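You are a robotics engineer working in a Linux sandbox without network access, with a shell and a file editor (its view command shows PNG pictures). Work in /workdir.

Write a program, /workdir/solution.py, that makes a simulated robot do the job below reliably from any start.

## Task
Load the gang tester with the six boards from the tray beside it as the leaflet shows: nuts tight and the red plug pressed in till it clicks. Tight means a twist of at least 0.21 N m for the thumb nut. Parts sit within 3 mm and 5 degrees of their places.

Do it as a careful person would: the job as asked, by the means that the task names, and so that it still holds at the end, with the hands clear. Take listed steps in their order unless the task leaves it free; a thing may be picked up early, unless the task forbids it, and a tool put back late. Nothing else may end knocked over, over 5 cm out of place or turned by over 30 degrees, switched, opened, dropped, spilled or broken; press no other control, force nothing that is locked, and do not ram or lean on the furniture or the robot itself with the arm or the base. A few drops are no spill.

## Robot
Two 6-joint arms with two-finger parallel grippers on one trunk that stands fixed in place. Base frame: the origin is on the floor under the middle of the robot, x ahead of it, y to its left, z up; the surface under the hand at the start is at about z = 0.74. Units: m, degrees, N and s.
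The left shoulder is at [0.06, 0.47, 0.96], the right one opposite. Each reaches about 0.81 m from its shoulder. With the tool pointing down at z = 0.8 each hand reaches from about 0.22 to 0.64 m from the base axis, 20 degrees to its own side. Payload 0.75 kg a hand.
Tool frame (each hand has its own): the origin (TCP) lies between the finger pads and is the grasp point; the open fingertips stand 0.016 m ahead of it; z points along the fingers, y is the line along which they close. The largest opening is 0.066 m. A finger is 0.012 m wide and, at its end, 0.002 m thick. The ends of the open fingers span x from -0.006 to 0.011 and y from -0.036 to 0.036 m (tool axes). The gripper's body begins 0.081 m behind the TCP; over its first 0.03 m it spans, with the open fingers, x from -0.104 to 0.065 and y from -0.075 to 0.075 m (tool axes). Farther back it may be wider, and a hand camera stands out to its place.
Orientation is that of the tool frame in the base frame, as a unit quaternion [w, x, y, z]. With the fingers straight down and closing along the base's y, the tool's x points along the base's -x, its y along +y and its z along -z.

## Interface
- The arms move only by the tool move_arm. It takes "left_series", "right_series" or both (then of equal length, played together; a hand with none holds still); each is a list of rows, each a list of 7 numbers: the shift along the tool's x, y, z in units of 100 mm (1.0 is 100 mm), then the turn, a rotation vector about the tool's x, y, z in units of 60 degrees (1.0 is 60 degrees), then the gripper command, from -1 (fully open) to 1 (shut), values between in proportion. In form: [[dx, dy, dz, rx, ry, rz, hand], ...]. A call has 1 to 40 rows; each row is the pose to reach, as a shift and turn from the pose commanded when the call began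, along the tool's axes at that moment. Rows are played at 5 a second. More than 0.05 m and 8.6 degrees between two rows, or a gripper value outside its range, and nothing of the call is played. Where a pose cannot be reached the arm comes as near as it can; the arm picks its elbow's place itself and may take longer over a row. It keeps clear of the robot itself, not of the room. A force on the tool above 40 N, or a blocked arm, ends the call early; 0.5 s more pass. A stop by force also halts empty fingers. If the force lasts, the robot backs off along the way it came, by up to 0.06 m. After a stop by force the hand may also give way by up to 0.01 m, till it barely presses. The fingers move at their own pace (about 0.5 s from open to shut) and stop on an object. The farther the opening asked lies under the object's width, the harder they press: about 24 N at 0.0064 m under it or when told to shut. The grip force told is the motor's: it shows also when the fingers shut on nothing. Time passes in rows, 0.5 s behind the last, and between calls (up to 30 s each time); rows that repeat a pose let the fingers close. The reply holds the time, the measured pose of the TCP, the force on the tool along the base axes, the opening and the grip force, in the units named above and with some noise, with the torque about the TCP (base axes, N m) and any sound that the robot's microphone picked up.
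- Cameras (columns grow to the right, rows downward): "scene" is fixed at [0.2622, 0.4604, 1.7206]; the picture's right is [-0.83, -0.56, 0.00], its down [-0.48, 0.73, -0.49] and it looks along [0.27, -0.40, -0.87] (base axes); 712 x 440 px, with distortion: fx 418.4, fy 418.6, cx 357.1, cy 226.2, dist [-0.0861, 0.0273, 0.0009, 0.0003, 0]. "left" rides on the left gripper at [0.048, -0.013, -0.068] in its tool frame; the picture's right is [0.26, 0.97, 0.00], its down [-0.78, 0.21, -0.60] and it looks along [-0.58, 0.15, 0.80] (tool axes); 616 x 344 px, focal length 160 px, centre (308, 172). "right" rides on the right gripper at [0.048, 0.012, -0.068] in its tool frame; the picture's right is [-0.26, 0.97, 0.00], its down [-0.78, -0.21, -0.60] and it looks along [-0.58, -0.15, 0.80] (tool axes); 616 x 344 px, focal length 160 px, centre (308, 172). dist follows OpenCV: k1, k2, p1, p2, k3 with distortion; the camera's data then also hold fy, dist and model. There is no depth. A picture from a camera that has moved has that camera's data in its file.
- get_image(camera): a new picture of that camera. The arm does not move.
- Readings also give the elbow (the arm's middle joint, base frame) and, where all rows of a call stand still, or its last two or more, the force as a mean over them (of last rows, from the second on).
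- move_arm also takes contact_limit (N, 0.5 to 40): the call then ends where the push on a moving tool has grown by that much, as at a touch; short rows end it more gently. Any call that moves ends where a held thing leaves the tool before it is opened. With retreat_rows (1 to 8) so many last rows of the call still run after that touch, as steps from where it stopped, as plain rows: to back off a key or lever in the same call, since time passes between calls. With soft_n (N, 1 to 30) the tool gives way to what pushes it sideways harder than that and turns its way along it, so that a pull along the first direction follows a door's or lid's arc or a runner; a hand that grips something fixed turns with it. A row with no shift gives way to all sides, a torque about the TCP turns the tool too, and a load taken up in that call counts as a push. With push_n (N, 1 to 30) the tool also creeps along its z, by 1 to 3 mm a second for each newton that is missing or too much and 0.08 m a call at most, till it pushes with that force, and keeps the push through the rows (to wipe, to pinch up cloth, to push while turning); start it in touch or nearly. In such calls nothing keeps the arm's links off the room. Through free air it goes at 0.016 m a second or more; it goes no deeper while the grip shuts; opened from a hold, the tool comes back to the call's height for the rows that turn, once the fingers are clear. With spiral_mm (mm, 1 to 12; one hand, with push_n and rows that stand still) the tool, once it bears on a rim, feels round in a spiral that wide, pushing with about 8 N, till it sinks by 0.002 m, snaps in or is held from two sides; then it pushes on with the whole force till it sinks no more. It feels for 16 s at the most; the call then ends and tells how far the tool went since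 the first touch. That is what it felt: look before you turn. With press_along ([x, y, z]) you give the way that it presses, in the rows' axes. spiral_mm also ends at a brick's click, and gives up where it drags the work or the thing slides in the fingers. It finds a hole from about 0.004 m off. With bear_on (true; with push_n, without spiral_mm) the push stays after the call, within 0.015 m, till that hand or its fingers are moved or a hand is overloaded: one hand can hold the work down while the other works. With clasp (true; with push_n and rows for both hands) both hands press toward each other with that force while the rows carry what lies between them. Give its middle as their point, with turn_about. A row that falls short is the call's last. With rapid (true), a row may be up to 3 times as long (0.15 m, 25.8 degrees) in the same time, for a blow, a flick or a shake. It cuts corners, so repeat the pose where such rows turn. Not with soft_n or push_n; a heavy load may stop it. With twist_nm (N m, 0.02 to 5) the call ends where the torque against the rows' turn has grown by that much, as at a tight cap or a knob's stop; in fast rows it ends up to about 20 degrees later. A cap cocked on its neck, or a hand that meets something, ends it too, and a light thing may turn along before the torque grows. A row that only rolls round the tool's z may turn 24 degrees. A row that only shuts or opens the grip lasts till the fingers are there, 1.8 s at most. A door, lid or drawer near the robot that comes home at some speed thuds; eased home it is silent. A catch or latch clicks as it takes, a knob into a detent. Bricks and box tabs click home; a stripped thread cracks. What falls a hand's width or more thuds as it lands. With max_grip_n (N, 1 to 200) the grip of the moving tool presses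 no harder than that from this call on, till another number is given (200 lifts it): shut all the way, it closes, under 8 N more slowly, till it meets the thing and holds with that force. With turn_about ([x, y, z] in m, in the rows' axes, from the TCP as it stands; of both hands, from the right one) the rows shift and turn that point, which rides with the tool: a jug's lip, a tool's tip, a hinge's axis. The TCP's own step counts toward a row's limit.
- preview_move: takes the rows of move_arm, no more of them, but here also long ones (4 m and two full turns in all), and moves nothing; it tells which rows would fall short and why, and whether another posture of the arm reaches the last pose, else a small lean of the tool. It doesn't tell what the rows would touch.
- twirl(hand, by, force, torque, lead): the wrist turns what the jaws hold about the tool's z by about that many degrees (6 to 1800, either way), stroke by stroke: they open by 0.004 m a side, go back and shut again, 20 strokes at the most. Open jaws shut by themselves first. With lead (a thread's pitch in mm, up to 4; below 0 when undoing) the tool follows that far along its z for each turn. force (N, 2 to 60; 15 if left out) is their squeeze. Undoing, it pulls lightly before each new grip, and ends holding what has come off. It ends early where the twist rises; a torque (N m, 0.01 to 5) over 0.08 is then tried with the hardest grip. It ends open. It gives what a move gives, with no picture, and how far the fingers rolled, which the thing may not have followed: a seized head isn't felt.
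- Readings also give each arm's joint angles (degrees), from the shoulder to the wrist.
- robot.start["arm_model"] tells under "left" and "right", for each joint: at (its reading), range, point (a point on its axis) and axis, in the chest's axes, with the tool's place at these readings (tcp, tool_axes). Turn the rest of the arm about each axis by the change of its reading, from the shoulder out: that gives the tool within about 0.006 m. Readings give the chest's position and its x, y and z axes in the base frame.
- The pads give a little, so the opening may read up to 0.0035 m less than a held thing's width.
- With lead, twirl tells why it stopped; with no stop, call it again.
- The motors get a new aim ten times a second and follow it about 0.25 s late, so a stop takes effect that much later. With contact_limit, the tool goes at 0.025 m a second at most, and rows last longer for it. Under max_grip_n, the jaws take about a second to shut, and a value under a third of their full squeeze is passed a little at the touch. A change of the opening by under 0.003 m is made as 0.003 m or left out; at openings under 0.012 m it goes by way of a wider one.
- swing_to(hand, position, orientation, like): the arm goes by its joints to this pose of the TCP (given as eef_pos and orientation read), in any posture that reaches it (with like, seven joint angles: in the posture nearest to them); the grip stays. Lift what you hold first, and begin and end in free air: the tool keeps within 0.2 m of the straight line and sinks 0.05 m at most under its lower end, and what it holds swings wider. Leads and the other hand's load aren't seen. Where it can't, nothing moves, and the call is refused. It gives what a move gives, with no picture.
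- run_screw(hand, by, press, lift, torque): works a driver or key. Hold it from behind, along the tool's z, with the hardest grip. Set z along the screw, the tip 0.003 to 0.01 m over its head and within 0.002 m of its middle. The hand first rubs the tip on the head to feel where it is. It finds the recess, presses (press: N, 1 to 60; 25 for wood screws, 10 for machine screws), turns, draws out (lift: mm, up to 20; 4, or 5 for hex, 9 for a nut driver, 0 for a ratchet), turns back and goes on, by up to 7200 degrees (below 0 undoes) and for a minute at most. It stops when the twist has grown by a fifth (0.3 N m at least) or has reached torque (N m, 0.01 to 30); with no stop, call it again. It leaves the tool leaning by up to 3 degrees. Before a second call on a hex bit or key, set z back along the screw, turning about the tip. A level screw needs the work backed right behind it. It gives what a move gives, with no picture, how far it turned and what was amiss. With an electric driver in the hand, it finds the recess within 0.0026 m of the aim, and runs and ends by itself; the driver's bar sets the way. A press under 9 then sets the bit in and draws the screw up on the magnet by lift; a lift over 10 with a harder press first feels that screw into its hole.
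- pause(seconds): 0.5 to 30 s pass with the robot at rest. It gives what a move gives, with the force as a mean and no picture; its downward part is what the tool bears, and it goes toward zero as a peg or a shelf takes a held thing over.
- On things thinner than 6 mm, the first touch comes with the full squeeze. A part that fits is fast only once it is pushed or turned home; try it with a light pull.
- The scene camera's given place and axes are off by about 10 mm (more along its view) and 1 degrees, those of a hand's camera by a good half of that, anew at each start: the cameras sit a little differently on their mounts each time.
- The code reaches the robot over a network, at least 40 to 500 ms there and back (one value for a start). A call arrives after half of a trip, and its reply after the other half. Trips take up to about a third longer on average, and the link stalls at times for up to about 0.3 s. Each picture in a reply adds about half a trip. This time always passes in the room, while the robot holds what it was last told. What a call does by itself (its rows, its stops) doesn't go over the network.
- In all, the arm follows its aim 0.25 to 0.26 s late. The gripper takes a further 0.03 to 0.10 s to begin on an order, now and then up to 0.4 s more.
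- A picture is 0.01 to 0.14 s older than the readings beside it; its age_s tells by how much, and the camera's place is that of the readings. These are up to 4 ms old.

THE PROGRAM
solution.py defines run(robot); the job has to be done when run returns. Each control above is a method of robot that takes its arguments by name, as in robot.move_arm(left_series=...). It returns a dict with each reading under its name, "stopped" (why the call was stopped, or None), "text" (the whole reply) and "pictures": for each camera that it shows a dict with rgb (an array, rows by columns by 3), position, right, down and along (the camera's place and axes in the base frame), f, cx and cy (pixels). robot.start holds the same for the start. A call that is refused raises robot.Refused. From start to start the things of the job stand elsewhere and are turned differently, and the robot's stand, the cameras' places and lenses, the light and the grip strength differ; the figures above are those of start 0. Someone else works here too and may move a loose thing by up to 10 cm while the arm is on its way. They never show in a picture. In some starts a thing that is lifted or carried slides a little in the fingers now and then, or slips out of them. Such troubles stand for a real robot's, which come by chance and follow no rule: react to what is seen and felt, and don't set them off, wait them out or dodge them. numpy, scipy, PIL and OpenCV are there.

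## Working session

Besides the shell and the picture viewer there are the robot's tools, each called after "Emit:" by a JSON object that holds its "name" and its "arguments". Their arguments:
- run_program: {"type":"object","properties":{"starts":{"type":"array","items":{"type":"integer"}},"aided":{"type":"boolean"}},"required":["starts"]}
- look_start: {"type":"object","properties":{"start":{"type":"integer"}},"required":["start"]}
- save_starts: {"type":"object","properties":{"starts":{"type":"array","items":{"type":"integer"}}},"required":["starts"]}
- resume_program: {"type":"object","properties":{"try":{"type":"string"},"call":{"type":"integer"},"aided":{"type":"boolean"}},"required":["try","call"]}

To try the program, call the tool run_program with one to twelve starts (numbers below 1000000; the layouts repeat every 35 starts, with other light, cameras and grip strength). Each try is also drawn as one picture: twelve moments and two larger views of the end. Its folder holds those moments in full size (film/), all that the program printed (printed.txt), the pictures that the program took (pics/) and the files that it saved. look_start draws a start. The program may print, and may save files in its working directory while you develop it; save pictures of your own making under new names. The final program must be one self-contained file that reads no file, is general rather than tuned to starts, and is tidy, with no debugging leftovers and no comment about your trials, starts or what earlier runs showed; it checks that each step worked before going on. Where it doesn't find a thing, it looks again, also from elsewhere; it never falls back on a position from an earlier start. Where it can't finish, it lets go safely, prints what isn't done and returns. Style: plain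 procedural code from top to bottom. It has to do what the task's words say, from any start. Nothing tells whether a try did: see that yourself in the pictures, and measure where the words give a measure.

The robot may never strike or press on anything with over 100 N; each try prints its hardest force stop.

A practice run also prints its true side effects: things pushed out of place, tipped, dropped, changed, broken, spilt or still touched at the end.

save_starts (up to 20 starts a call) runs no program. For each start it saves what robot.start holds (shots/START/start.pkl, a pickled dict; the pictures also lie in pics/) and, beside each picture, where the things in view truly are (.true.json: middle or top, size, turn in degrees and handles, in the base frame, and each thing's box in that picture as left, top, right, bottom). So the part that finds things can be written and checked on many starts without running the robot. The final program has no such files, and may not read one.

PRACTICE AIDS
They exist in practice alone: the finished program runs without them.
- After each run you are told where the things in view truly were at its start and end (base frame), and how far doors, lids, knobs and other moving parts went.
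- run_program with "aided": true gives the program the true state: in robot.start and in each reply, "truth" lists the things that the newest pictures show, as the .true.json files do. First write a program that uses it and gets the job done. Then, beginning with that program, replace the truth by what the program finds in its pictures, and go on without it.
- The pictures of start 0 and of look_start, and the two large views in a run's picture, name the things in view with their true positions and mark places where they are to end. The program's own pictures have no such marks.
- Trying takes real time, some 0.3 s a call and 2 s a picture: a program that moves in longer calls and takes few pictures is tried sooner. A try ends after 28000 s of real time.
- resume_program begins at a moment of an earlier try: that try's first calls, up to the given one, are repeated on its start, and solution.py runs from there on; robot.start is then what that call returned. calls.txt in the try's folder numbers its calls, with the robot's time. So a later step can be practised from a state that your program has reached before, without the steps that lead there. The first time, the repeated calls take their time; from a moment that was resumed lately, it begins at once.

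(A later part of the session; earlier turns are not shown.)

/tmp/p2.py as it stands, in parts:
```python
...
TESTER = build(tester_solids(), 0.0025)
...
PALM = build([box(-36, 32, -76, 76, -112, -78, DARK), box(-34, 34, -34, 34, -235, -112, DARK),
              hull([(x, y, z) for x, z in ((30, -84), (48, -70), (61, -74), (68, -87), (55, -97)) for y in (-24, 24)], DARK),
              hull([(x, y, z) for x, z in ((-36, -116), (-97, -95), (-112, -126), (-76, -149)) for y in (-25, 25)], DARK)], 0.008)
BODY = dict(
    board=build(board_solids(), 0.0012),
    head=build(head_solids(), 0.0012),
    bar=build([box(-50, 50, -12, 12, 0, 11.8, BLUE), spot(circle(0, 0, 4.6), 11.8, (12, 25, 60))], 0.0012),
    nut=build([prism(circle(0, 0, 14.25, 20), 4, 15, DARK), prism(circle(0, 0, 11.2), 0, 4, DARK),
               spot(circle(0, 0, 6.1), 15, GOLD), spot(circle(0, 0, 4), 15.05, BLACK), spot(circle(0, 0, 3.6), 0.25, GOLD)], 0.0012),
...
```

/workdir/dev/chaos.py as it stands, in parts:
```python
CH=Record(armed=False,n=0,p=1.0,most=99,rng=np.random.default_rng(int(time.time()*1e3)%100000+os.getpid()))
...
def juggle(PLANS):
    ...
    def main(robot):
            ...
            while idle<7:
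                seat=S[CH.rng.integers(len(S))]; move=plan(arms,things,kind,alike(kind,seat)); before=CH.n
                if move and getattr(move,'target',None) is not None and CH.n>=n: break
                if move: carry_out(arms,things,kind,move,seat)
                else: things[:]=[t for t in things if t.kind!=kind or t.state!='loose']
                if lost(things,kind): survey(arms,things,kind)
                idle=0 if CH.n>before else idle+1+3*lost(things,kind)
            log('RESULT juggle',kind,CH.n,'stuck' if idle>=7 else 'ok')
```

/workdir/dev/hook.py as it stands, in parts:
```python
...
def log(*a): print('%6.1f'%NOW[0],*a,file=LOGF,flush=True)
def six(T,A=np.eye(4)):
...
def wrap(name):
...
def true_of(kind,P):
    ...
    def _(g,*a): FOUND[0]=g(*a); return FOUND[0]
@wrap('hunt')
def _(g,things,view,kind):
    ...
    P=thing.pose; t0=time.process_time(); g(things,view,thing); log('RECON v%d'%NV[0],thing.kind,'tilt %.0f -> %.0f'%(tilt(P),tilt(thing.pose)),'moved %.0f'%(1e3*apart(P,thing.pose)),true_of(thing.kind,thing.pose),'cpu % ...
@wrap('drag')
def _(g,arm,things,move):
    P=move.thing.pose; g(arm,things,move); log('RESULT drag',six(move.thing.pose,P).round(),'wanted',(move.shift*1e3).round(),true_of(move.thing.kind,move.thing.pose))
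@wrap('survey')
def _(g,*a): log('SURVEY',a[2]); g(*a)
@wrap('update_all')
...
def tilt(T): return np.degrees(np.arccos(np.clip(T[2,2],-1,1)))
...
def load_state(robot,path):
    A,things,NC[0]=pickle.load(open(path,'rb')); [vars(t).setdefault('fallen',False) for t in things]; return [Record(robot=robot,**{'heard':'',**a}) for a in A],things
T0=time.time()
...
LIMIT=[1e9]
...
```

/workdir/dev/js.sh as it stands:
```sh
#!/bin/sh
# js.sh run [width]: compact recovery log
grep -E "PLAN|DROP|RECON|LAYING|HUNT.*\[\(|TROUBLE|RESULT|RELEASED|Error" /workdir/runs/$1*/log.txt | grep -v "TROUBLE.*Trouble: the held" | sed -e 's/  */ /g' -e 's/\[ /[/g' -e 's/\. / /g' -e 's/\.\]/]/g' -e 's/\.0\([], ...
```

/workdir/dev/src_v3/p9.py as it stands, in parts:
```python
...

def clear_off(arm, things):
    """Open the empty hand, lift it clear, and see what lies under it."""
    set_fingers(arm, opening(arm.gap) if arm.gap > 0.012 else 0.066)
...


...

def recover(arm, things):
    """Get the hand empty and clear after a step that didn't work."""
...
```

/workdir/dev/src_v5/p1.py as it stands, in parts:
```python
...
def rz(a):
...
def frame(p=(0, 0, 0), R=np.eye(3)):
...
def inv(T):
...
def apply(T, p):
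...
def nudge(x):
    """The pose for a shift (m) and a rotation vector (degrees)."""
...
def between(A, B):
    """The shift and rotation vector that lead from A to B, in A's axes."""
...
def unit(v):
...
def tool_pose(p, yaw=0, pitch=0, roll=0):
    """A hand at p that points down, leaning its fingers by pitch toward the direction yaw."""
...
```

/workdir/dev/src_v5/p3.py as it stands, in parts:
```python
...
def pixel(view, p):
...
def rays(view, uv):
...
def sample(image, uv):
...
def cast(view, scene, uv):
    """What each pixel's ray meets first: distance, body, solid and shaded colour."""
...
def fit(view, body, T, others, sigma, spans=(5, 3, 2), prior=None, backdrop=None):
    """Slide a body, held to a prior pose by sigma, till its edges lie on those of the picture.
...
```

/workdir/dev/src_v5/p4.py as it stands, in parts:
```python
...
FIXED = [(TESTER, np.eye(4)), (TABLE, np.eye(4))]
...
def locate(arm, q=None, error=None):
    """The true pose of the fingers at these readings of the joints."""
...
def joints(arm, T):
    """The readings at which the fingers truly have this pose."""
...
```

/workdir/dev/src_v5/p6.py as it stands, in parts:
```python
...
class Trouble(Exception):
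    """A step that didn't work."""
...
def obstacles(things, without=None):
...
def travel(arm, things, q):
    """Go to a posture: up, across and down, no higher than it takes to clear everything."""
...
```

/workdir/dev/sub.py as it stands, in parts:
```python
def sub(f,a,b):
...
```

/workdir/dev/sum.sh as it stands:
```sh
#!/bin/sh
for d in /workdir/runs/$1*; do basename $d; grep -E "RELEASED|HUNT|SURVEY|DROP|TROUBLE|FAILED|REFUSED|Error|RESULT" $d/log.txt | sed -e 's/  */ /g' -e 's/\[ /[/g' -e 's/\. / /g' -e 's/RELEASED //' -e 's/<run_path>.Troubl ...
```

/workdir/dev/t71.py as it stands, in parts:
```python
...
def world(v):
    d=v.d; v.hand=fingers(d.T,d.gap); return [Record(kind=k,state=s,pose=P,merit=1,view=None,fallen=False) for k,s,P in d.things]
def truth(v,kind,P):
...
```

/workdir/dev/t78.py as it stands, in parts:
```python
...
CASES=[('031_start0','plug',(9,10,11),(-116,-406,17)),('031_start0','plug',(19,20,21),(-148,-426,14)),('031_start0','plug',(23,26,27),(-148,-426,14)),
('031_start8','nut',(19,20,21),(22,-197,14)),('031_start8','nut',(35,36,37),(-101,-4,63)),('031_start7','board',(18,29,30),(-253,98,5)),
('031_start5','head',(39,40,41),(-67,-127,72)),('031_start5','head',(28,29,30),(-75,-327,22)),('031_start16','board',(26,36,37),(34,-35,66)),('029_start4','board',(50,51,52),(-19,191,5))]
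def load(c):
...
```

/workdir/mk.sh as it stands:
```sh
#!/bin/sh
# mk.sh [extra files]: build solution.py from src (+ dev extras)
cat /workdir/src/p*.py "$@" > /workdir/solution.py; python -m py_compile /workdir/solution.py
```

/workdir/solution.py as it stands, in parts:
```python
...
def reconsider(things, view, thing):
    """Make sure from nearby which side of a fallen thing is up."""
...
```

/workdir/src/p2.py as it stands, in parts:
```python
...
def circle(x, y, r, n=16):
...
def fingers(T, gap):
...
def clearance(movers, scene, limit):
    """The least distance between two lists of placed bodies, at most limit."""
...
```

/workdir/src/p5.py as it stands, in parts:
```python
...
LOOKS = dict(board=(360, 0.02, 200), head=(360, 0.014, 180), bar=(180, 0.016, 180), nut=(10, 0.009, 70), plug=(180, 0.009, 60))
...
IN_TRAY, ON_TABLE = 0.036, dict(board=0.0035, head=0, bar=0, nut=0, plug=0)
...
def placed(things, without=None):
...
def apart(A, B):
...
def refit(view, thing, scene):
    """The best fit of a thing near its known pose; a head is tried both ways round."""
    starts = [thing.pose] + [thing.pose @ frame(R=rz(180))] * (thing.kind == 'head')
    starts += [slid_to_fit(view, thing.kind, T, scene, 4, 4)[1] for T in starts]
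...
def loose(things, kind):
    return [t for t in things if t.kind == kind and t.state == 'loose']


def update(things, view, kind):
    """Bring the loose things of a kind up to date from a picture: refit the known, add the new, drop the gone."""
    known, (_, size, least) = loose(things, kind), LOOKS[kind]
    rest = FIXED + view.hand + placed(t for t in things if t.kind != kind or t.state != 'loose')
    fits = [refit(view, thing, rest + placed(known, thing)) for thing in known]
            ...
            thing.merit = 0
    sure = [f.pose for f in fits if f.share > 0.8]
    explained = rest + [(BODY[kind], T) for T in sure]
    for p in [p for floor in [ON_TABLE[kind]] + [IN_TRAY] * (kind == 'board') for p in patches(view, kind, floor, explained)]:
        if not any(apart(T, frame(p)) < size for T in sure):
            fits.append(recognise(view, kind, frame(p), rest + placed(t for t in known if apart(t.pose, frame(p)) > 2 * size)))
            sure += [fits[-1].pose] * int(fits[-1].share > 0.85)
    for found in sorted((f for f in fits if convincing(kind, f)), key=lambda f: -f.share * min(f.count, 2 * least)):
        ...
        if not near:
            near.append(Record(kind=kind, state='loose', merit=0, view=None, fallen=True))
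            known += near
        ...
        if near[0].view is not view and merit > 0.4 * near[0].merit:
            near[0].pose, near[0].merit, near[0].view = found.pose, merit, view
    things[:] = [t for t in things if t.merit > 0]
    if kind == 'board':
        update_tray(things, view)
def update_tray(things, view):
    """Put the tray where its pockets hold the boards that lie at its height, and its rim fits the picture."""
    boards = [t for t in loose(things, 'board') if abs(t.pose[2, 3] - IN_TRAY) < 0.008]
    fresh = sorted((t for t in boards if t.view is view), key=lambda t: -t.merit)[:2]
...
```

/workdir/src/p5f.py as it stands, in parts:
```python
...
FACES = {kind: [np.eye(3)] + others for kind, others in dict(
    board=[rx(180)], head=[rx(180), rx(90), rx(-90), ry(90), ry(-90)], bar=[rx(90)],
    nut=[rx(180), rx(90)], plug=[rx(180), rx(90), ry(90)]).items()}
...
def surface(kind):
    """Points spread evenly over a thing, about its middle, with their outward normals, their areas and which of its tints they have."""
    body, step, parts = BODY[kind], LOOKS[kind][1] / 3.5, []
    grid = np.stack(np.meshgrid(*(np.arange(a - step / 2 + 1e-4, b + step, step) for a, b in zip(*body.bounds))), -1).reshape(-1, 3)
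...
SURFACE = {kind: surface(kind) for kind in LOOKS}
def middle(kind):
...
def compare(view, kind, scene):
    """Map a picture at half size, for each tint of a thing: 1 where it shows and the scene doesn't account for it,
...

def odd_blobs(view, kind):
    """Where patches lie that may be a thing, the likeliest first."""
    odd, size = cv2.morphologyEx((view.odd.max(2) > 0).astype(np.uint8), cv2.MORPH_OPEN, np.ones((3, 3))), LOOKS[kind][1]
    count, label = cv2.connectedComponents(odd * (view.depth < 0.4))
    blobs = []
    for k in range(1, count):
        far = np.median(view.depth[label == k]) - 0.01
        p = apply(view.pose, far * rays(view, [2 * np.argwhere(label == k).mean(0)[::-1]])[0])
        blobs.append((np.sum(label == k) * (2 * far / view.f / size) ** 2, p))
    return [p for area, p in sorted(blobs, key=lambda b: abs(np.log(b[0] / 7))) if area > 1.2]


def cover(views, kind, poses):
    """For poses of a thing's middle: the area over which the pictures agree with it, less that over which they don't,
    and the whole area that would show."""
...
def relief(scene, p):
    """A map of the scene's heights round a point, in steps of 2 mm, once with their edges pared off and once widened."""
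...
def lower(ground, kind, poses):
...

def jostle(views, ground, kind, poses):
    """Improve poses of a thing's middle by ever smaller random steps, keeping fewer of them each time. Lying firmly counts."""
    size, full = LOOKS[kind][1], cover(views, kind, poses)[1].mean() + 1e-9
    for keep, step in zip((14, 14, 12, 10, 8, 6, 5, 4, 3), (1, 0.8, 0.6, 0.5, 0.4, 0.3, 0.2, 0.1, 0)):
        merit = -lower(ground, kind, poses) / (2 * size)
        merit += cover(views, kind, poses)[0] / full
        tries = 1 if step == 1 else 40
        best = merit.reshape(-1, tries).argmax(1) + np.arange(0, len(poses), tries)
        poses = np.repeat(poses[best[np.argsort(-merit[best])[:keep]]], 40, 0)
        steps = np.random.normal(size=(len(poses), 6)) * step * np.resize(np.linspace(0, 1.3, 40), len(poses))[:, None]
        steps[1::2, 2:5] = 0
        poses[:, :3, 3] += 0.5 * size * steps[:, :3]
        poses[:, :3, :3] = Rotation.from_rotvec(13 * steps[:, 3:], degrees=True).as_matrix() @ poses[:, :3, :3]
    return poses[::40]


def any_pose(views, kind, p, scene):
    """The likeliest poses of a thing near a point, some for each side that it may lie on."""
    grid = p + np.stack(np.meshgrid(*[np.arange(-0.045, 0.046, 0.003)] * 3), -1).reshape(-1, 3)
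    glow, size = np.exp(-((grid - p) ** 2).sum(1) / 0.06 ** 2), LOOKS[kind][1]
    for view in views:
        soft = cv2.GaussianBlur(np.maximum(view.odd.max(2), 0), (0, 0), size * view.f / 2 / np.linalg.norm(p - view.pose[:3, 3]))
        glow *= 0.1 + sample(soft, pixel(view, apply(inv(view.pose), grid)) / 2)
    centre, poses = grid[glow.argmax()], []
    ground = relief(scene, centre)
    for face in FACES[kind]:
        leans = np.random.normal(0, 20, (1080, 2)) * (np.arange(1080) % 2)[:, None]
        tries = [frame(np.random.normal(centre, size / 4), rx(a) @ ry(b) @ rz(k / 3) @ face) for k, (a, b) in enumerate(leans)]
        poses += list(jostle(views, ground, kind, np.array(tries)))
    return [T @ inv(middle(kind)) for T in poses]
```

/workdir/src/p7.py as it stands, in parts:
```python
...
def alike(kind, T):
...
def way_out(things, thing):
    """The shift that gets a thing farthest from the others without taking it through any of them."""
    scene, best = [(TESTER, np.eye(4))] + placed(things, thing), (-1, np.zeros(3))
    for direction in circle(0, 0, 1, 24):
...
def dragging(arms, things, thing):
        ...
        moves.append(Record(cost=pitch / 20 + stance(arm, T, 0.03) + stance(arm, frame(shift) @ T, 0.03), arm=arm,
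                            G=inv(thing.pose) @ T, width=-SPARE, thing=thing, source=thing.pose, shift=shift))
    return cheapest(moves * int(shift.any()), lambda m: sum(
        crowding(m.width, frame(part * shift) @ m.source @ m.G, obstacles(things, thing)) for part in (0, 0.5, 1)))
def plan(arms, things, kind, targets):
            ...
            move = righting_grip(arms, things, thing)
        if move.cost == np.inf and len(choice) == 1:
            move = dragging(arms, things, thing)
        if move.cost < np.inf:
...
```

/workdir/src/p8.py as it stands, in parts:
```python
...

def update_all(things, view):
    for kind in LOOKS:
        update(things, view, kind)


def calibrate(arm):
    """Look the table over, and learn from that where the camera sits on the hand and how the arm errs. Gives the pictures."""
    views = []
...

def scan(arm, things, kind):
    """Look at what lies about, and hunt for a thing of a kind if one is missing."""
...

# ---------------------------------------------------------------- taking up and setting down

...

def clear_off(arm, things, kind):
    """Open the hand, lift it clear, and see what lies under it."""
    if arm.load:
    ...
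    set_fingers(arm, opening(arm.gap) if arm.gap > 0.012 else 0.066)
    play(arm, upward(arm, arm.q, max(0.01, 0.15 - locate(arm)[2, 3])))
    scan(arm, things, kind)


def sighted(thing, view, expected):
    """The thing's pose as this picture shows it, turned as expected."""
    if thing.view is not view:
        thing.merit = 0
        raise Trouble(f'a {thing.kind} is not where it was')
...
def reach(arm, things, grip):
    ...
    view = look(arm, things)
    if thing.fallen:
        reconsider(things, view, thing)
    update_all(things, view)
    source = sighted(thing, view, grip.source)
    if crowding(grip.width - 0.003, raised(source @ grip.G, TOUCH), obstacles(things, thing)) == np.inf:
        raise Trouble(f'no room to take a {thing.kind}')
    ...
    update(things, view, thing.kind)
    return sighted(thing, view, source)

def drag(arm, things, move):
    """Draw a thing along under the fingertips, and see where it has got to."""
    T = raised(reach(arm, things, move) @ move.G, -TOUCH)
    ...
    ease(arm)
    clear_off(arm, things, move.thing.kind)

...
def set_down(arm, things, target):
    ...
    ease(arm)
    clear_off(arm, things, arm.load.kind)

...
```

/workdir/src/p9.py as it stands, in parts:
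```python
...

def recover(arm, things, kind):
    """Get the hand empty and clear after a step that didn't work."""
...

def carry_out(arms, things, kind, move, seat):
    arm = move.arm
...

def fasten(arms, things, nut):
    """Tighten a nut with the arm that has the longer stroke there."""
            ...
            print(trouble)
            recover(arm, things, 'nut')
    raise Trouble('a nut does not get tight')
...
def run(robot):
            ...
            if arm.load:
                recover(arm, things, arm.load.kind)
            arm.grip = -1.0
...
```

```bash
cd /workdir/dev; python - <<'E'
from sub import sub
# ---- p5
sub('p5','''    starts = [thing.pose] + [thing.pose @ frame(R=rz(180))] * (thing.kind == 'head')''','''    starts = [thing.pose] + [thing.pose @ frame(R=rz(180))] * (thing.kind == 'head' and thing.state == 'loose')''')
sub('p5','''a head is tried both ways round''','''an upright head is tried both ways round''')
sub('p5','''    return [t for t in things if t.kind == kind and t.state == 'loose']
''','''    return [t for t in things if t.kind == kind and t.state in ('loose', 'fallen')]
''')
sub('p5','''    """Bring the loose things of a kind up to date from a picture: refit the known, add the new, drop the gone."""
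    known, (_, size, least) = loose(things, kind), LOOKS[kind]
''','''    """Bring the upright things of a kind up to date from a picture: refit the known, add the new, drop the gone.

    A nut or a plug looks much the same when it is overturned, so one picture never makes them sure.
    """
    known, (_, size, least) = [t for t in loose(things, kind) if t.state == 'loose'], LOOKS[kind]
''')
sub('p5','''    sure = [f.pose for f in fits if f.share > 0.8]
    explained = rest + [(BODY[kind], T) for T in sure]
''','''    taken = [f.pose for f in fits if f.share > 0.8]
    explained = rest + [(BODY[kind], T) for T in taken]
''')
sub('p5','''size for T in sure):''','''size for T in taken):''')
sub('p5','''            sure += [fits[-1].pose]''','''            taken += [fits[-1].pose]''')
sub('p5','''merit=0, view=None, fallen=True))''','''merit=0, view=None, sure=False))''')
sub('p5','''            near[0].pose, near[0].merit, near[0].view = found.pose, merit, view
''','''            near[0].pose, near[0].merit, near[0].view = found.pose, merit, view
            near[0].sure |= found.share > 0.82 and kind not in ('nut', 'plug')
''')
sub('p5','''    boards = [t for t in loose(things, 'board') if abs(t.pose[2, 3] - IN_TRAY) < 0.008]''','''    boards = [t for t in loose(things, 'board') if abs(t.pose[2, 3] - IN_TRAY) < 0.008 and t.state == 'loose']''')
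# ---- p5f
s=open('/workdir/src/p5f.py').read()
a=s.index('def odd_blobs'); b=s.index('def cover')
s=s[:a]+'''def odd_blobs(view, kind):
    """Where patches lie that are about as wide and large as a thing, the likeliest first."""
    odd, size = cv2.medianBlur(((view.odd.max(2) > 0) & (view.depth < 0.45)).astype(np.uint8), 3), LOOKS[kind][1]
    width, (count, label) = cv2.distanceTransform(odd, cv2.DIST_L2, 5), cv2.connectedComponents(odd)
    blobs = []
    for patch in (label == k for k in range(1, count)):
        far = np.median(view.depth[patch]) - 0.01
        scale = 2 * far / view.f / size
        merit = min(1, (width[patch].max() - 0.5) * scale) - max(0, np.log(patch.sum() * scale ** 2 / 25))
        blobs.append((merit, apply(view.pose, far * rays(view, [2 * np.average(np.argwhere(patch), 0, width[patch])[::-1]])[0])))
    return [p for merit, p in sorted(blobs, key=lambda blob: -blob[0]) if merit > 0.4]


'''+s[b:]
a=s.index('def jostle')
s=s[:a]+'''def jostle(views, ground, kind, poses):
    """Improve groups of poses of a thing's middle: the best of each by ever smaller random steps. Lying flat and firmly counts."""
    size, full = LOOKS[kind][1], cover(views, kind, poses[:, 0])[1].mean() + 1e-9
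    for keep, step in zip((24, 20, 16, 12, 10, 8, 6, 6, 5, 4), (1, 1, 0.8, 0.6, 0.5, 0.4, 0.3, 0.2, 0.1, 0)):
        tries = poses.reshape(-1, 4, 4)
        merit = -lower(ground, kind, tries) / (2 * size) - 0.15 * np.arccos(np.abs(tries[:, 2, :3]).max(1).clip(0, 1))
        merit = (merit + cover(views, kind, tries)[0] / full).reshape(len(poses), -1)
        best = np.argsort(-merit.max(1))[:keep]
        poses = np.repeat(poses[best, merit[best].argmax(1)][:, None], 30, 1)
        steps = np.random.normal(size=(keep, 30, 6)) * np.linspace(0, 1.3 * step, 30)[:, None]
        steps[:, ::2, 2:5] = 0
        poses[..., :3, 3] += 0.5 * size * steps[..., :3]
        poses[..., :3, :3] = Rotation.from_rotvec(13 * steps[..., 3:].reshape(-1, 3), degrees=True).as_matrix().reshape(keep, 30, 3, 3) @ poses[..., :3, :3]
    return poses[:, 0]


def any_pose(views, kind, p, scene):
    """The likeliest poses of a thing near a point, some for each side that it may lie on."""
    grid = p + np.stack(np.meshgrid(*[np.arange(-0.045, 0.046, 0.003)] * 3), -1).reshape(-1, 3)
    glow, size = np.exp(-((grid - p) ** 2).sum(1) / 0.06 ** 2), LOOKS[kind][1]
    for view in views:
        soft = cv2.GaussianBlur(np.maximum(view.odd.max(2), 0), (0, 0), size * view.f / 2 / np.linalg.norm(p - view.pose[:3, 3]))
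        glow *= 0.1 + sample(soft, pixel(view, apply(inv(view.pose), grid)) / 2)
    centre, poses = grid[glow.argmax()], []
    ground = relief(scene, centre)
    for face in FACES[kind]:
        tries = [[frame(np.random.normal(centre, size / 4), nudge(np.r_[0, 0, 0, np.random.normal(0, lean, 2), 0])[:3, :3] @ rz(yaw + k) @ face)
                  for k in range(30)] for yaw, lean in product(range(0, 360, 30), (0, 20))]
        poses += list(jostle(views, ground, kind, np.array(tries)))
    return [T @ inv(middle(kind)) for T in poses]


def agreement(views, kind, T):
    agreed, shown = cover(views, kind, (T @ middle(kind))[None])
    return agreed[0] / (shown[0] + 1e-9)


def polish(views, kind, T, scene):
    """A pose drawn toward the edges in several pictures, and the share of them that was found."""
    fits = [fit(view, BODY[kind], T, scene + view.hand, [0.002] * 3 + [3] * 3, (4, 2)) for view in views]
    weights = [f.share ** 3 * f.count + 1e-9 for f in fits]
    return T @ nudge(np.average([between(T, f.pose) for f in fits], 0, weights)), np.average([f.share for f in fits], 0, [f.count + 1 for f in fits])


def identify(views, kind, near, scene):
    """How a thing lies that several pictures show near a pose, or None if they show no such thing."""
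    for view in views:
        compare(view, kind, scene + view.hand)
    poses = [near] + any_pose(views, kind, apply(near, middle(kind)[:3, 3]), scene)
    for keep in (12, 4):
        agreed, shown = cover(views, kind, np.array(poses) @ middle(kind))
        tries = [(*polish(views, kind, poses[k], scene), agreed[k] / (shown[agreed.argmax()] + 1e-9)) for k in np.argsort(-agreed)[:keep]]
        tries.sort(key=lambda t: -t[1] - t[2] / 2)
        poses = [t[0] for t in tries[:4]]
    pose, share, agreed = tries[0]
    return pose if agreed > 0.1 and share + agreed > 0.7 else None


def follow(things, view, thing):
    """Bring a fallen thing up to date from a close picture, if that shows it."""
    scene = FIXED + view.hand + placed(things, thing)
    compare(view, thing.kind, scene)
    found, before = refit(view, thing, scene), agreement([view], thing.kind, thing.pose)
    after = agreement([view], thing.kind, found.pose)
    if found.share > 0.45 and after > max(0, before - 0.1):
        thing.pose, thing.view = found.pose, view
    elif before > 0.1:
        thing.view = view
'''
s=s.replace("LOOKS[kind][1] / 3.5, []","LOOKS[kind][1] / 3, []")
open('/workdir/src/p5f.py','w').write(s)
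# ---- p7
sub('p7','''    scene, best = [(TESTER, np.eye(4))] + placed(things, thing), (-1, np.zeros(3))''','''    scene, best = [(TESTER, np.eye(4))] + placed(things, thing), (-1, rz(np.random.uniform(0, 360))[0] * 0.02)''')
sub('p7','''"""The shift that gets a thing farthest from the others without taking it through any of them."""''','''"""The shift that gets a thing farthest from the others without taking it through any of them, or else any small one."""''')
sub('p7','cheapest(moves * int(shift.any()), lambda','cheapest(moves, lambda')
sub('p7','''        if move.cost == np.inf and len(choice) == 1:
''','''        if move.cost == np.inf and len(choice) == 1 and not (kind == 'board' and abs(thing.pose[2, 3] - IN_TRAY) < 0.005):
''')
# ---- p8
s=open('/workdir/src/p8.py').read()
a=s.index('def scan('); b=s.index('# ---------------------------------------------------------------- taking up')
s=s[:a]+'''def survey(arms, things):
    """Pictures from where the hand is, and then from one place after another, never quite the same."""
    arms = sorted(arms, key=parked)
    yield look(arms[0], things)
    for (arm, other), lookout in product((arms, arms[::-1]), LOOKOUTS):
        with suppress(Trouble):
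            park(other, things)
            arm.grip = -1.0
            travel(arm, things, posture(arm, *lookout + np.random.uniform([-0.03, -0.03, 0, -10, 0, 0], [0.02, 0.03, 0.02, 10, 5, 0])))
            yield look(arm, things)


def viewpoints(arm, things, thing):
    """Up to three postures from which a hand sees a thing closely: from above, and from sides that lie well apart."""
    p, size = apply(thing.pose, middle(thing.kind)[:3, 3]), LOOKS[thing.kind][1]
    rim, options, chosen = p + [(x, y, size / 2) for x, y in circle(0, 0, size, 6)], [], []
    for yaw, pitch, roll in product(np.arange(0, 360, 30) + np.random.uniform(0, 30), (8, 25, 42, 58), (0, 180)):
        T = tool_pose(p, yaw, pitch, roll) @ frame([-0.025, 0, -0.045 - 1.5 * size])
        cost, eye = stance(arm, T, 0.02), Record(pose=T @ arm.eye, f=1, centre=0)
        if cost < 5 and clearance([(PALM, T)] + fingers(T, 0.066), obstacles(things), 0.013) > 0.012:
            sight = apply(inv(eye.pose), rim)
            hidden = np.mean(cast(eye, obstacles(things, thing), pixel(eye, sight))[0] < np.linalg.norm(sight, axis=1) - 0.01)
            options.append(Record(cost=cost / 20 + hidden, q=joints(arm, T), way=unit(eye.pose[:3, 3] - p)))
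    while options and len(chosen) < 3:
        chosen.append(max(options, key=lambda o: min([np.linalg.norm(o.way - c.way) for c in chosen], default=o.way[2]) - o.cost))
    return chosen


def examine(arms, things, thing):
    """Look at a thing from close by to learn how it lies, and forget it if it is not there."""
    def worth(option):
        arm, chosen = option
        return 2 + np.std([c.way for c in chosen], 0).sum() - sum(c.cost for c in chosen) / 3 - parked(arm) / 4 if chosen else 0

    (arm, chosen), views = max(((arm, viewpoints(arm, things, thing)) for arm in arms), key=worth), []
    for spot in chosen:
        with suppress(Trouble):
            park(arms[arm is arms[0]], things)
            arm.grip = -1.0
            travel(arm, things, spot.q)
            views.append(look(arm, things))
    pose = identify(views, thing.kind, thing.pose, obstacles(things, thing)) if views else None
    thing.pose, thing.state, thing.sure = pose, 'fallen', True
    things[:] = [t for t in things if t.pose is not None]


def take_stock(arms, things, kind):
    """Look about and examine what shows, till no thing of a kind is missing or in doubt."""
    if not lost(things, kind) and all(thing.sure for thing in loose(things, kind)):
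        return
    tried = []
    for view in survey(arms, things):
        update_all(things, view)
        for thing in [t for t in loose(things, kind) if not t.sure]:
            examine(arms, things, thing)
        if lost(things, kind):
            compare(view, kind, obstacles(things) + view.hand)
            for p in odd_blobs(view, kind)[:2]:
                if lost(things, kind) and all(np.linalg.norm(p - q) > 0.025 for q in tried):
                    tried.append(p)
                    things.append(Record(kind=kind, state='fallen', merit=1, view=None, pose=frame(p) @ inv(middle(kind))))
                    examine(arms, things, things[-1])
        if not lost(things, kind):
            return


'''+s[b:]
open('/workdir/src/p8.py','w').write(s)
sub('p8','''def clear_off(arm, things, kind):
    """Open the hand, lift it clear, and see what lies under it."""''','''def clear_off(arm, things):
    """Open the hand and lift it clear. What it held counts as missing."""''')
sub('p8','''0.15 - locate(arm)[2, 3])))
    scan(arm, things, kind)
''','''0.15 - locate(arm)[2, 3])))
''')
sub('p8','''def sighted(thing, view, expected):
    """The thing's pose as this picture shows it, turned as expected."""
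    if thing.view is not view:
''','''def sighted(things, view, thing, expected):
    """The thing's pose as this picture shows it, turned as expected."""
    if thing.state == 'fallen':
        follow(things, view, thing)
    if thing.view is not view:
''')
sub('p8','''    if thing.fallen:
        reconsider(things, view, thing)
    update_all(things, view)
    source = sighted(thing, view, grip.source)
''','''    update_all(things, view)
    source = sighted(things, view, thing, grip.source)
''')
sub('p8','return sighted(thing, view, source)','return sighted(things, view, thing, source)')
sub('p8','''"""Draw a thing along under the fingertips, and see where it has got to."""''','''"""Draw a thing along under the fingertips."""''')
sub('p8','clear_off(arm, things, move.thing.kind)','clear_off(arm, things)')
sub('p8','clear_off(arm, things, arm.load.kind)','clear_off(arm, things)')
# ---- p9
s=open('/workdir/src/p9.py').read()
a=s.index('def carry_out'); b=s.index('def fasten')
s=s[:a]+'''def carry_out(arms, things, move, seat):
    """Make one move. After anything but a plain carry that went well, the thing is in doubt."""
    arm, thing = move.arm, move.thing
    thing.sure = False
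    try:
        park(arms[arm is arms[0]], things)
        if move.width < 0:
            drag(arm, things, move)
        else:
            pick(arm, things, move)
            target = laying(arm, things) if move.target is None else move.target
            (fit_in if apart(target, seat) < 0.01 else set_down)(arm, things, target)
        thing.sure = move.target is not None
    except Trouble as trouble:
        print(trouble)
        recover(arm, things)
        thing.sure = False


def occupants(arms, things, kind, seat):
    """The loose things that have been seen to sit in a seat, with their true poses. The plug must have clicked."""
    pairs = product(loose(things, kind), alike(kind, seat))
    if kind == 'plug':
        return [(thing, seat) for thing, T in pairs if any(map(clicked, arms)) and apart(thing.pose, T) < 0.008]
    return [(thing, T) for thing, T in pairs if seated(kind, thing.pose, T, 0.0006)]


def install(arms, things, kind, seat):
    """Fill one seat. Gives the thing that sits there."""
    patience = 24
    while patience > 0:
        take_stock(arms, things, kind)
        if not occupants(arms, things, kind, seat):
            move = plan(arms, things, kind, alike(kind, seat))
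            patience -= 1 if move else 6
            if move:
                carry_out(arms, things, move, seat)
            else:
                things[:] = [t for t in things if t.kind != kind or t.state == 'set']
        for thing, pose in occupants(arms, things, kind, seat):
            thing.state, thing.pose = 'set', pose
            return thing
    raise Trouble(f'no {kind} could be seated')


'''+s[b:]
s=s.replace("def recover(arm, things, kind):","def recover(arm, things):").replace("clear_off(arm, things, kind)","clear_off(arm, things)").replace("recover(arm, things, 'nut')","recover(arm, things)").replace("recover(arm, things, arm.load.kind)","recover(arm, things)")
s=s.replace('''    for kind in LOOKS:
        if lost(things, kind):
            survey(arms, things, kind)
    for thing in things:
        thing.fallen = False
''','''    for view in survey(arms, things) if any(lost(things, kind) for kind in LOOKS) else ():
        update_all(things, view)
        if not any(lost(things, kind) for kind in LOOKS):
            break
    for thing in things:
        thing.sure = True
''').replace('''    arm, thing = move.arm, move.thing
    thing.sure = False
''','''    arm, thing = move.arm, move.thing
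''')
open('/workdir/src/p9.py','w').write(s)
sub('p7','source=thing.pose, shift=shift))','source=thing.pose, target=None, shift=shift))')
# ---- hooks
s=open('hook.py').read()
a=s.index("@wrap('hunt')"); b=s.index("@wrap('drag')")
s=s[:a]+'''@wrap('identify')
def _(g,views,kind,near,scene):
    t0=time.process_time(); P=g(views,kind,near,scene); w=[unit(v.pose[:3,3]-near[:3,3]) for v in views]
    pickle.dump((NV[0]-len(views)+1,NV[0],kind,near,P),open('exam_%d.pkl'%NV[0],'wb'))
    log('EXAM v%d'%NV[0],kind,six(near)[:3].round(),'apart',[round(np.degrees(np.arccos(np.clip(w[i]@w[i-1],-1,1)))) for i in range(len(w))],None if P is None else ((apply(P,middle(kind)[:3,3])*1e3).round(),'tilt %.0f'%tilt(P),'%.2f %.2f'%(polish(views,kind,P,scene)[1],agreement(views,kind,P))),true_of(kind,near if P is None else P),'cpu %.1f'%(time.process_time()-t0)); return P
@wrap('follow')
def _(g,things,view,thing):
    P=thing.pose; g(things,view,thing); log('  follow v%d'%NV[0],thing.view is view,six(thing.pose,P),'%.2f'%agreement([view],thing.kind,thing.pose))
@wrap('odd_blobs')
def _(g,view,kind):
    r=g(view,kind); log('  blobs',kind,[(p*1e3).round().tolist() for p in r]); return r
'''+s[b:]
s=s.replace("def _(g,*a): log('SURVEY',a[2]); g(*a)","def _(g,*a): log('SURVEY'); return g(*a)")
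s=s.replace("P=move.thing.pose; g(arm,things,move); log('RESULT drag',six(move.thing.pose,P).round(),'wanted',(move.shift*1e3).round(),true_of(move.thing.kind,move.thing.pose))","g(arm,things,move); log('RESULT drag')")
s=s.replace("setdefault('fallen',False)","setdefault('sure',True)")
open('hook.py','w').write(s)
s=open('chaos.py').read()
s=s.replace("seat=S[CH.rng.integers(len(S))]; move=","take_stock(arms,things,kind); seat=S[CH.rng.integers(len(S))]; move=").replace("carry_out(arms,things,kind,move,seat)","carry_out(arms,things,move,seat)").replace("t.state!='loose']","t.state=='set']").replace("                if lost(things,kind): survey(arms,things,kind)\n","").replace("idle+1+3*lost(things,kind)","idle+1+3*(move is None)")
open('chaos.py','w').write(s)
E
sed -i 's/RECON|LAYING|HUNT.\*\\\[\\(/EXAM|LAYING/' js.sh; cat js.sh; sed -i 's/HUNT|SURVEY/EXAM|SURVEY/' sum.sh
sed -i 's/fallen=False/sure=True/' t71.py
cat > t84.py <<'E'
from t78 import *
ims=[]
for i in map(int,sys.argv[1:]):
    views,kind,p=load(CASES[i]); sc=[b for b in views[0].sc if not any(b is h for h in views[0].hand)]; t0=time.time()
    P=identify(views,kind,frame(p+np.random.normal(0,.008,3))@inv(middle(kind)),sc)
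    print(i,CASES[i][:3],'%.0fs'%(time.time()-t0),P is not None and('tilt %.0f'%tilt(P),(apply(P,middle(kind)[:3,3])*1e3).round(),'%.2f %.2f'%(polish(views,kind,P,sc)[1],agreement(views,kind,P)),truth(views[1],kind,P)),[(q*1e3).round().tolist() for v in views[:1] for q in odd_blobs(v,kind)],flush=True)
print({k:len(s.point) for k,s in SURFACE.items()})
E
python t84.py 0 1 2 3 4 & python t84.py 5 6 7 8 8 9; wait
```

```text
#!/bin/sh
# js.sh run [width]: compact recovery log
grep -E "PLAN|DROP|EXAM|LAYING|TROUBLE|RESULT|RELEASED|Error" /workdir/runs/$1*/log.txt | grep -v "TROUBLE.*Trouble: the held" | sed -e 's/  */ /g' -e 's/\[ /[/g' -e 's/\. / /g' -e 's/\.\]/]/g' -e 's/\.0\([],]\)/\1/g' -e 's/<run_path>.Trouble: //' -e 's/ cpu.*//' -e 's/ call [0-9]*//' -e 's/^ *\([0-9]*\)\.[0-9]/\1/' -e 's/TROUBLE/!/' -e "s/[',()]//g" | cut -c1-${2:-100}
5 ('031_start7', 'board', (18, 29, 30)) 13s ('tilt 174', array([-253.,   98.,    6.]), '0.73 0.78', 'TRUE off [ 0. -0.  1.] t174') [[-263.0, 87.0, 8.0], [-207.0, 424.0, 35.0], [-5.0, 317.0, 39.0], [-230.0, 110.0, 9.0]]
0 ('031_start0', 'plug', (9, 10, 11)) 22s ('tilt 2', array([-115., -408.,   16.]), '0.86 0.89', '') [[-117.0, -405.0, 9.0]]
1 ('031_start0', 'plug', (19, 20, 21)) 21s ('tilt 89', array([-140., -411.,   11.]), '0.89 0.93', '') [[-138.0, -410.0, 9.0]]
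6 ('031_start5', 'head', (39, 40, 41)) 31s ('tilt 96', array([ -67., -127.,   72.]), '0.69 0.87', 'TRUE off [0. 0. 0.] t98') [[-66.0, -130.0, 56.0]]
2 ('031_start0', 'plug', (23, 26, 27)) 19s ('tilt 18', array([-141., -409.,   15.]), '0.67 0.93', '') [[-140.0, -413.0, 9.0]]
7 ('031_start5', 'head', (28, 29, 30)) 23s ('tilt 90', array([ -73., -327.,   23.]), '0.87 0.45', 'TRUE off [2. 0. 1.] t90') [[-78.0, -330.0, 9.0]]
3 ('031_start8', 'nut', (19, 20, 21)) 9s ('tilt 92', array([  23., -197.,   14.]), '0.69 0.81', 'TRUE off [0. 0. 0.] t90') [[25.0, -195.0, 10.0]]
4 ('031_start8', 'nut', (35, 36, 37)) 8s ('tilt 169', array([-100.,   -5.,   63.]), '0.75 0.23', 'TRUE off [ 2. -1.  0.] t165') [[-214.0, 88.0, 4.0], [-101.0, -10.0, 58.0], [-101.0, -86.0, 56.0], [-101.0, -107.0, 54.0]]
{'board': 221, 'head': 362, 'bar': 244, 'nut': 284, 'plug': 530}
8 ('031_start16', 'board', (26, 36, 37)) 16s ('tilt 15', array([ 34., -36.,  66.]), '0.86 0.58', 'TRUE off [-0. -1.  0.] t15') [[21.0, -35.0, 57.0], [63.0, -25.0, 58.0]]
8 ('031_start16', 'board', (26, 36, 37)) 14s ('tilt 15', array([ 34., -36.,  66.]), '0.86 0.59', 'TRUE off [-0. -1.  0.] t15') [[21.0, -35.0, 57.0], [63.0, -25.0, 58.0]]
9 ('029_start4', 'board', (50, 51, 52)) 8s ('tilt 175', array([-19., 191.,   8.]), '0.86 0.51', 'TRUE off [-1. -1.  3.] t174') [[-25.0, 188.0, 7.0], [-62.0, 465.0, 39.0]]
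{'board': 221, 'head': 362, 'bar': 244, 'nut': 284, 'plug': 530}
```

```bash
cd /workdir; rm -f dev/tickets/*; cat > dev/ex16.py <<'E'
LIMIT[0]=1300
juggle([[('plug',7)],[('board',7)],[('head',7)],[('nut',7)]])
E
./mk.sh dev/hook.py dev/chaos.py dev/ex16.py; python -m pyflakes solution.py 2>/dev/null | head; cp -r src dev/src_v6
```

```text
(no output)
```

Emit:
{"name": "run_program", "arguments": {"starts": [0,7,5,8], "aided": true}}

```text
start 0: the program ran to its end; ended at 1301 s after 353 calls; force stops 0; side effects: none; picture: runs/032_start0/film.png
truly, at the start (base frame, m): untested board middle [0.573, 0.393, 0.777], turned -93.0 degrees; probe head middle [0.438, -0.267, 0.751], turned -77.0 degrees; untested board middle [0.569, 0.319, 0.777], turned -93.0 degrees; probe head middle [0.351, -0.228, 0.751], turned -109.0 degrees; untested board middle [0.565, 0.245, 0.777], turned -93.0 degrees; probe head middle [0.463, -0.356, 0.751], turned -58.0 degrees; untested board middle [0.469, 0.398, 0.777], turned -93.0 degrees; probe head middle [0.553, -0.271, 0.751], turned -86.0 degrees; untested board middle [0.465, 0.325, 0.777], turned -93.0 degrees; probe head middle [0.547, -0.351, 0.751], turned -85.0 degrees; untested board middle [0.462, 0.251, 0.777], turned -93.0 degrees; probe head middle [0.558, -0.436, 0.751], turned -94.0 degrees; clamp bar middle [0.653, -0.271, 0.746], turned -92.0 degrees; clamp bar middle [0.644, -0.328, 0.746], turned -95.0 degrees; clamp bar middle [0.656, -0.388, 0.746], turned -92.0 degrees; thumb nut middle [0.636, -0.476, 0.747], turned -94.0 degrees
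truly, at the end (base frame, m): untested board middle [0.573, 0.393, 0.777], turned -93.0 degrees; probe head middle [0.438, -0.267, 0.751], turned -77.0 degrees; untested board middle [0.569, 0.319, 0.777], turned -93.0 degrees; probe head middle [0.351, -0.228, 0.751], turned -109.0 degrees; untested board middle [0.566, 0.246, 0.777], turned -93.0 degrees; probe head middle [0.463, -0.356, 0.751], turned -58.0 degrees; untested board middle [0.469, 0.398, 0.777], turned -93.0 degrees; probe head middle [0.553, -0.271, 0.751], turned -86.0 degrees; untested board middle [0.437, 0.188, 0.769], turned -22.0 degrees; probe head middle [0.547, -0.351, 0.751], turned -85.0 degrees; untested board middle [0.461, 0.253, 0.777], turned -92.0 degrees; probe head middle [0.558, -0.436, 0.751], turned -94.0 degrees; clamp bar middle [0.653, -0.271, 0.746], turned -92.0 degrees; clamp bar middle [0.644, -0.328, 0.746], turned -95.0 degrees; clamp bar middle [0.656, -0.388, 0.746], turned -92.0 degrees; thumb nut middle [0.636, -0.476, 0.747], turned -94.0 degrees
the held thing left the tool
the held thing left the tool
the held thing left the tool
the held thing left the tool
the held thing left the tool
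the held thing left the tool
the held thing left the tool

start 7: the program ran to its end; ended at 923 s after 259 calls; force stops 0; side effects: none; picture: runs/032_start7/film.png
truly, at the start (base frame, m): untested board middle [0.467, 0.399, 0.777], turned -65.0 degrees; probe head middle [0.466, -0.261, 0.751], turned -66.0 degrees; untested board middle [0.498, 0.332, 0.777], turned -65.0 degrees; probe head middle [0.35, -0.327, 0.751], turned -87.0 degrees; untested board middle [0.529, 0.265, 0.777], turned -65.0 degrees; probe head middle [0.447, -0.334, 0.751], turned -88.0 degrees; untested board middle [0.373, 0.355, 0.777], turned -65.0 degrees; probe head middle [0.543, -0.254, 0.751], turned -75.0 degrees; untested board middle [0.404, 0.288, 0.777], turned -65.0 degrees; probe head middle [0.562, -0.344, 0.751], turned -90.0 degrees; untested board middle [0.435, 0.222, 0.777], turned -65.0 degrees; probe head middle [0.493, -0.433, 0.751], turned -85.0 degrees; clamp bar middle [0.712, -0.277, 0.746], turned -89.0 degrees; clamp bar middle [0.683, -0.32, 0.746], turned -91.0 degrees; clamp bar middle [0.656, -0.378, 0.746], turned -90.0 degrees; thumb nut middle [0.574, -0.434, 0.747], turned -89.0 degrees
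truly, at the end (base frame, m): untested board middle [0.467, 0.399, 0.777], turned -65.0 degrees; probe head middle [0.467, -0.261, 0.751], turned -66.0 degrees; untested board middle [0.498, 0.332, 0.777], turned -65.0 degrees; probe head middle [0.35, -0.327, 0.751], turned -87.0 degrees; untested board middle [0.529, 0.265, 0.777], turned -65.0 degrees; probe head middle [0.447, -0.334, 0.751], turned -88.0 degrees; untested board middle [0.373, 0.355, 0.777], turned -65.0 degrees; probe head middle [0.543, -0.254, 0.751], turned -75.0 degrees; untested board middle [0.404, 0.288, 0.777], turned -65.0 degrees; probe head middle [0.562, -0.344, 0.751], turned -90.0 degrees; untested board middle [0.435, 0.222, 0.777], turned -65.0 degrees; probe head middle [0.493, -0.433, 0.751], turned -85.0 degrees; clamp bar middle [0.712, -0.277, 0.746], turned -89.0 degrees; clamp bar middle [0.683, -0.32, 0.746], turned -91.0 degrees; clamp bar middle [0.656, -0.378, 0.746], turned -90.0 degrees; thumb nut middle [0.574, -0.434, 0.747], turned -89.0 degrees
the held thing left the tool
a plug is not where it was
the held thing left the tool
no room to take a plug
a plug is not where it was
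a plug is not where it was
a plug is not where it was
a plug is not where it was
a plug is not where it was

start 5: the program ran to its end; ended at 880 s after 245 calls; force stops 0; side effects: none; picture: runs/032_start5/film.png
truly, at the start (base frame, m): untested board middle [0.529, 0.38, 0.777], turned -89.0 degrees; probe head middle [0.352, -0.21, 0.751], turned -58.0 degrees; untested board middle [0.531, 0.306, 0.777], turned -89.0 degrees; probe head middle [0.433, -0.316, 0.751], turned -62.0 degrees; untested board middle [0.532, 0.232, 0.777], turned -89.0 degrees; probe head middle [0.456, -0.409, 0.751], turned -70.0 degrees; untested board middle [0.425, 0.378, 0.777], turned -89.0 degrees; probe head middle [0.532, -0.258, 0.751], turned -76.0 degrees; untested board middle [0.427, 0.304, 0.777], turned -89.0 degrees; probe head middle [0.513, -0.33, 0.751], turned -89.0 degrees; untested board middle [0.428, 0.23, 0.777], turned -89.0 degrees; probe head middle [0.536, -0.419, 0.751], turned -91.0 degrees; clamp bar middle [0.651, -0.26, 0.746], turned -99.0 degrees; clamp bar middle [0.68, -0.317, 0.746], turned -78.0 degrees; clamp bar middle [0.72, -0.378, 0.746], turned -99.0 degrees; thumb nut middle [0.58, -0.323, 0.747], turned -81.0 degrees
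truly, at the end (base frame, m): untested board middle [0.529, 0.38, 0.777], turned -89.0 degrees; probe head middle [0.198, -0.065, 0.751], turned 156.0 degrees; untested board middle [0.531, 0.306, 0.777], turned -89.0 degrees; probe head middle [0.433, -0.317, 0.751], turned -62.0 degrees; untested board middle [0.532, 0.232, 0.777], turned -89.0 degrees; probe head middle [0.285, -0.017, 0.751], turned -151.0 degrees; untested board middle [0.425, 0.378, 0.777], turned -89.0 degrees; probe head middle [0.562, -0.321, 0.751], turned 125.0 degrees; untested board middle [0.427, 0.304, 0.777], turned -89.0 degrees; probe head middle [0.426, -0.256, 0.751], turned 116.0 degrees; untested board middle [0.428, 0.23, 0.777], turned -89.0 degrees; probe head middle [0.31, 0.065, 0.751], turned 90.0 degrees; clamp bar middle [0.651, -0.26, 0.746], turned -99.0 degrees; clamp bar middle [0.68, -0.317, 0.746], turned -78.0 degrees; clamp bar middle [0.72, -0.378, 0.746], turned -99.0 degrees; thumb nut middle [0.596, -0.347, 0.747], turned -13.0 degrees
stopped in row 5 (right hand): the held thing left the tool; the commanded pose is now the measured one
the held thing left the tool
the held thing left the tool
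the held thing left the tool
the held thing left the tool
the held thing left the tool
the held thing left the tool

start 8: the program ran to its end; ended at 916 s after 260 calls; force stops 0; side effects: none; picture: runs/032_start8/film.png
truly, at the start (base frame, m): untested board middle [0.594, 0.403, 0.777], turned -87.0 degrees; probe head middle [0.39, -0.235, 0.751], turned -117.0 degrees; untested board middle [0.598, 0.329, 0.777], turned -87.0 degrees; probe head middle [0.415, -0.321, 0.751], turned -103.0 degrees; untested board middle [0.602, 0.256, 0.777], turned -87.0 degrees; probe head middle [0.4, -0.395, 0.751], turned -104.0 degrees; untested board middle [0.49, 0.397, 0.777], turned -87.0 degrees; probe head middle [0.541, -0.272, 0.751], turned -71.0 degrees; untested board middle [0.494, 0.323, 0.777], turned -87.0 degrees; probe head middle [0.529, -0.35, 0.751], turned -108.0 degrees; untested board middle [0.498, 0.25, 0.777], turned -87.0 degrees; probe head middle [0.539, -0.432, 0.751], turned -85.0 degrees; clamp bar middle [0.64, -0.269, 0.746], turned -98.0 degrees; clamp bar middle [0.653, -0.332, 0.746], turned -92.0 degrees; clamp bar middle [0.651, -0.377, 0.746], turned -92.0 degrees; thumb nut middle [0.634, -0.446, 0.747], turned -92.0 degrees
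truly, at the end (base frame, m): untested board middle [0.588, 0.35, 0.777], turned -89.0 degrees; probe head middle [0.39, -0.235, 0.751], turned -117.0 degrees; untested board middle [0.591, 0.277, 0.777], turned -88.0 degrees; probe head middle [0.415, -0.321, 0.751], turned -103.0 degrees; untested board middle [0.596, 0.204, 0.777], turned -88.0 degrees; probe head middle [0.4, -0.395, 0.751], turned -104.0 degrees; untested board middle [0.484, 0.347, 0.777], turned -88.0 degrees; probe head middle [0.541, -0.272, 0.751], turned -71.0 degrees; untested board middle [0.488, 0.274, 0.777], turned -88.0 degrees; probe head middle [0.529, -0.35, 0.751], turned -108.0 degrees; untested board middle [0.49, 0.2, 0.777], turned -88.0 degrees; probe head middle [0.539, -0.432, 0.751], turned -85.0 degrees; clamp bar middle [0.64, -0.269, 0.746], turned -98.0 degrees; clamp bar middle [0.653, -0.332, 0.746], turned -92.0 degrees; clamp bar middle [0.651, -0.377, 0.746], turned -92.0 degrees; thumb nut middle [0.634, -0.446, 0.747], turned -92.0 degrees
the held thing left the tool
a nut is not where it was
a nut is not where it was
the fingers missed a nut
```

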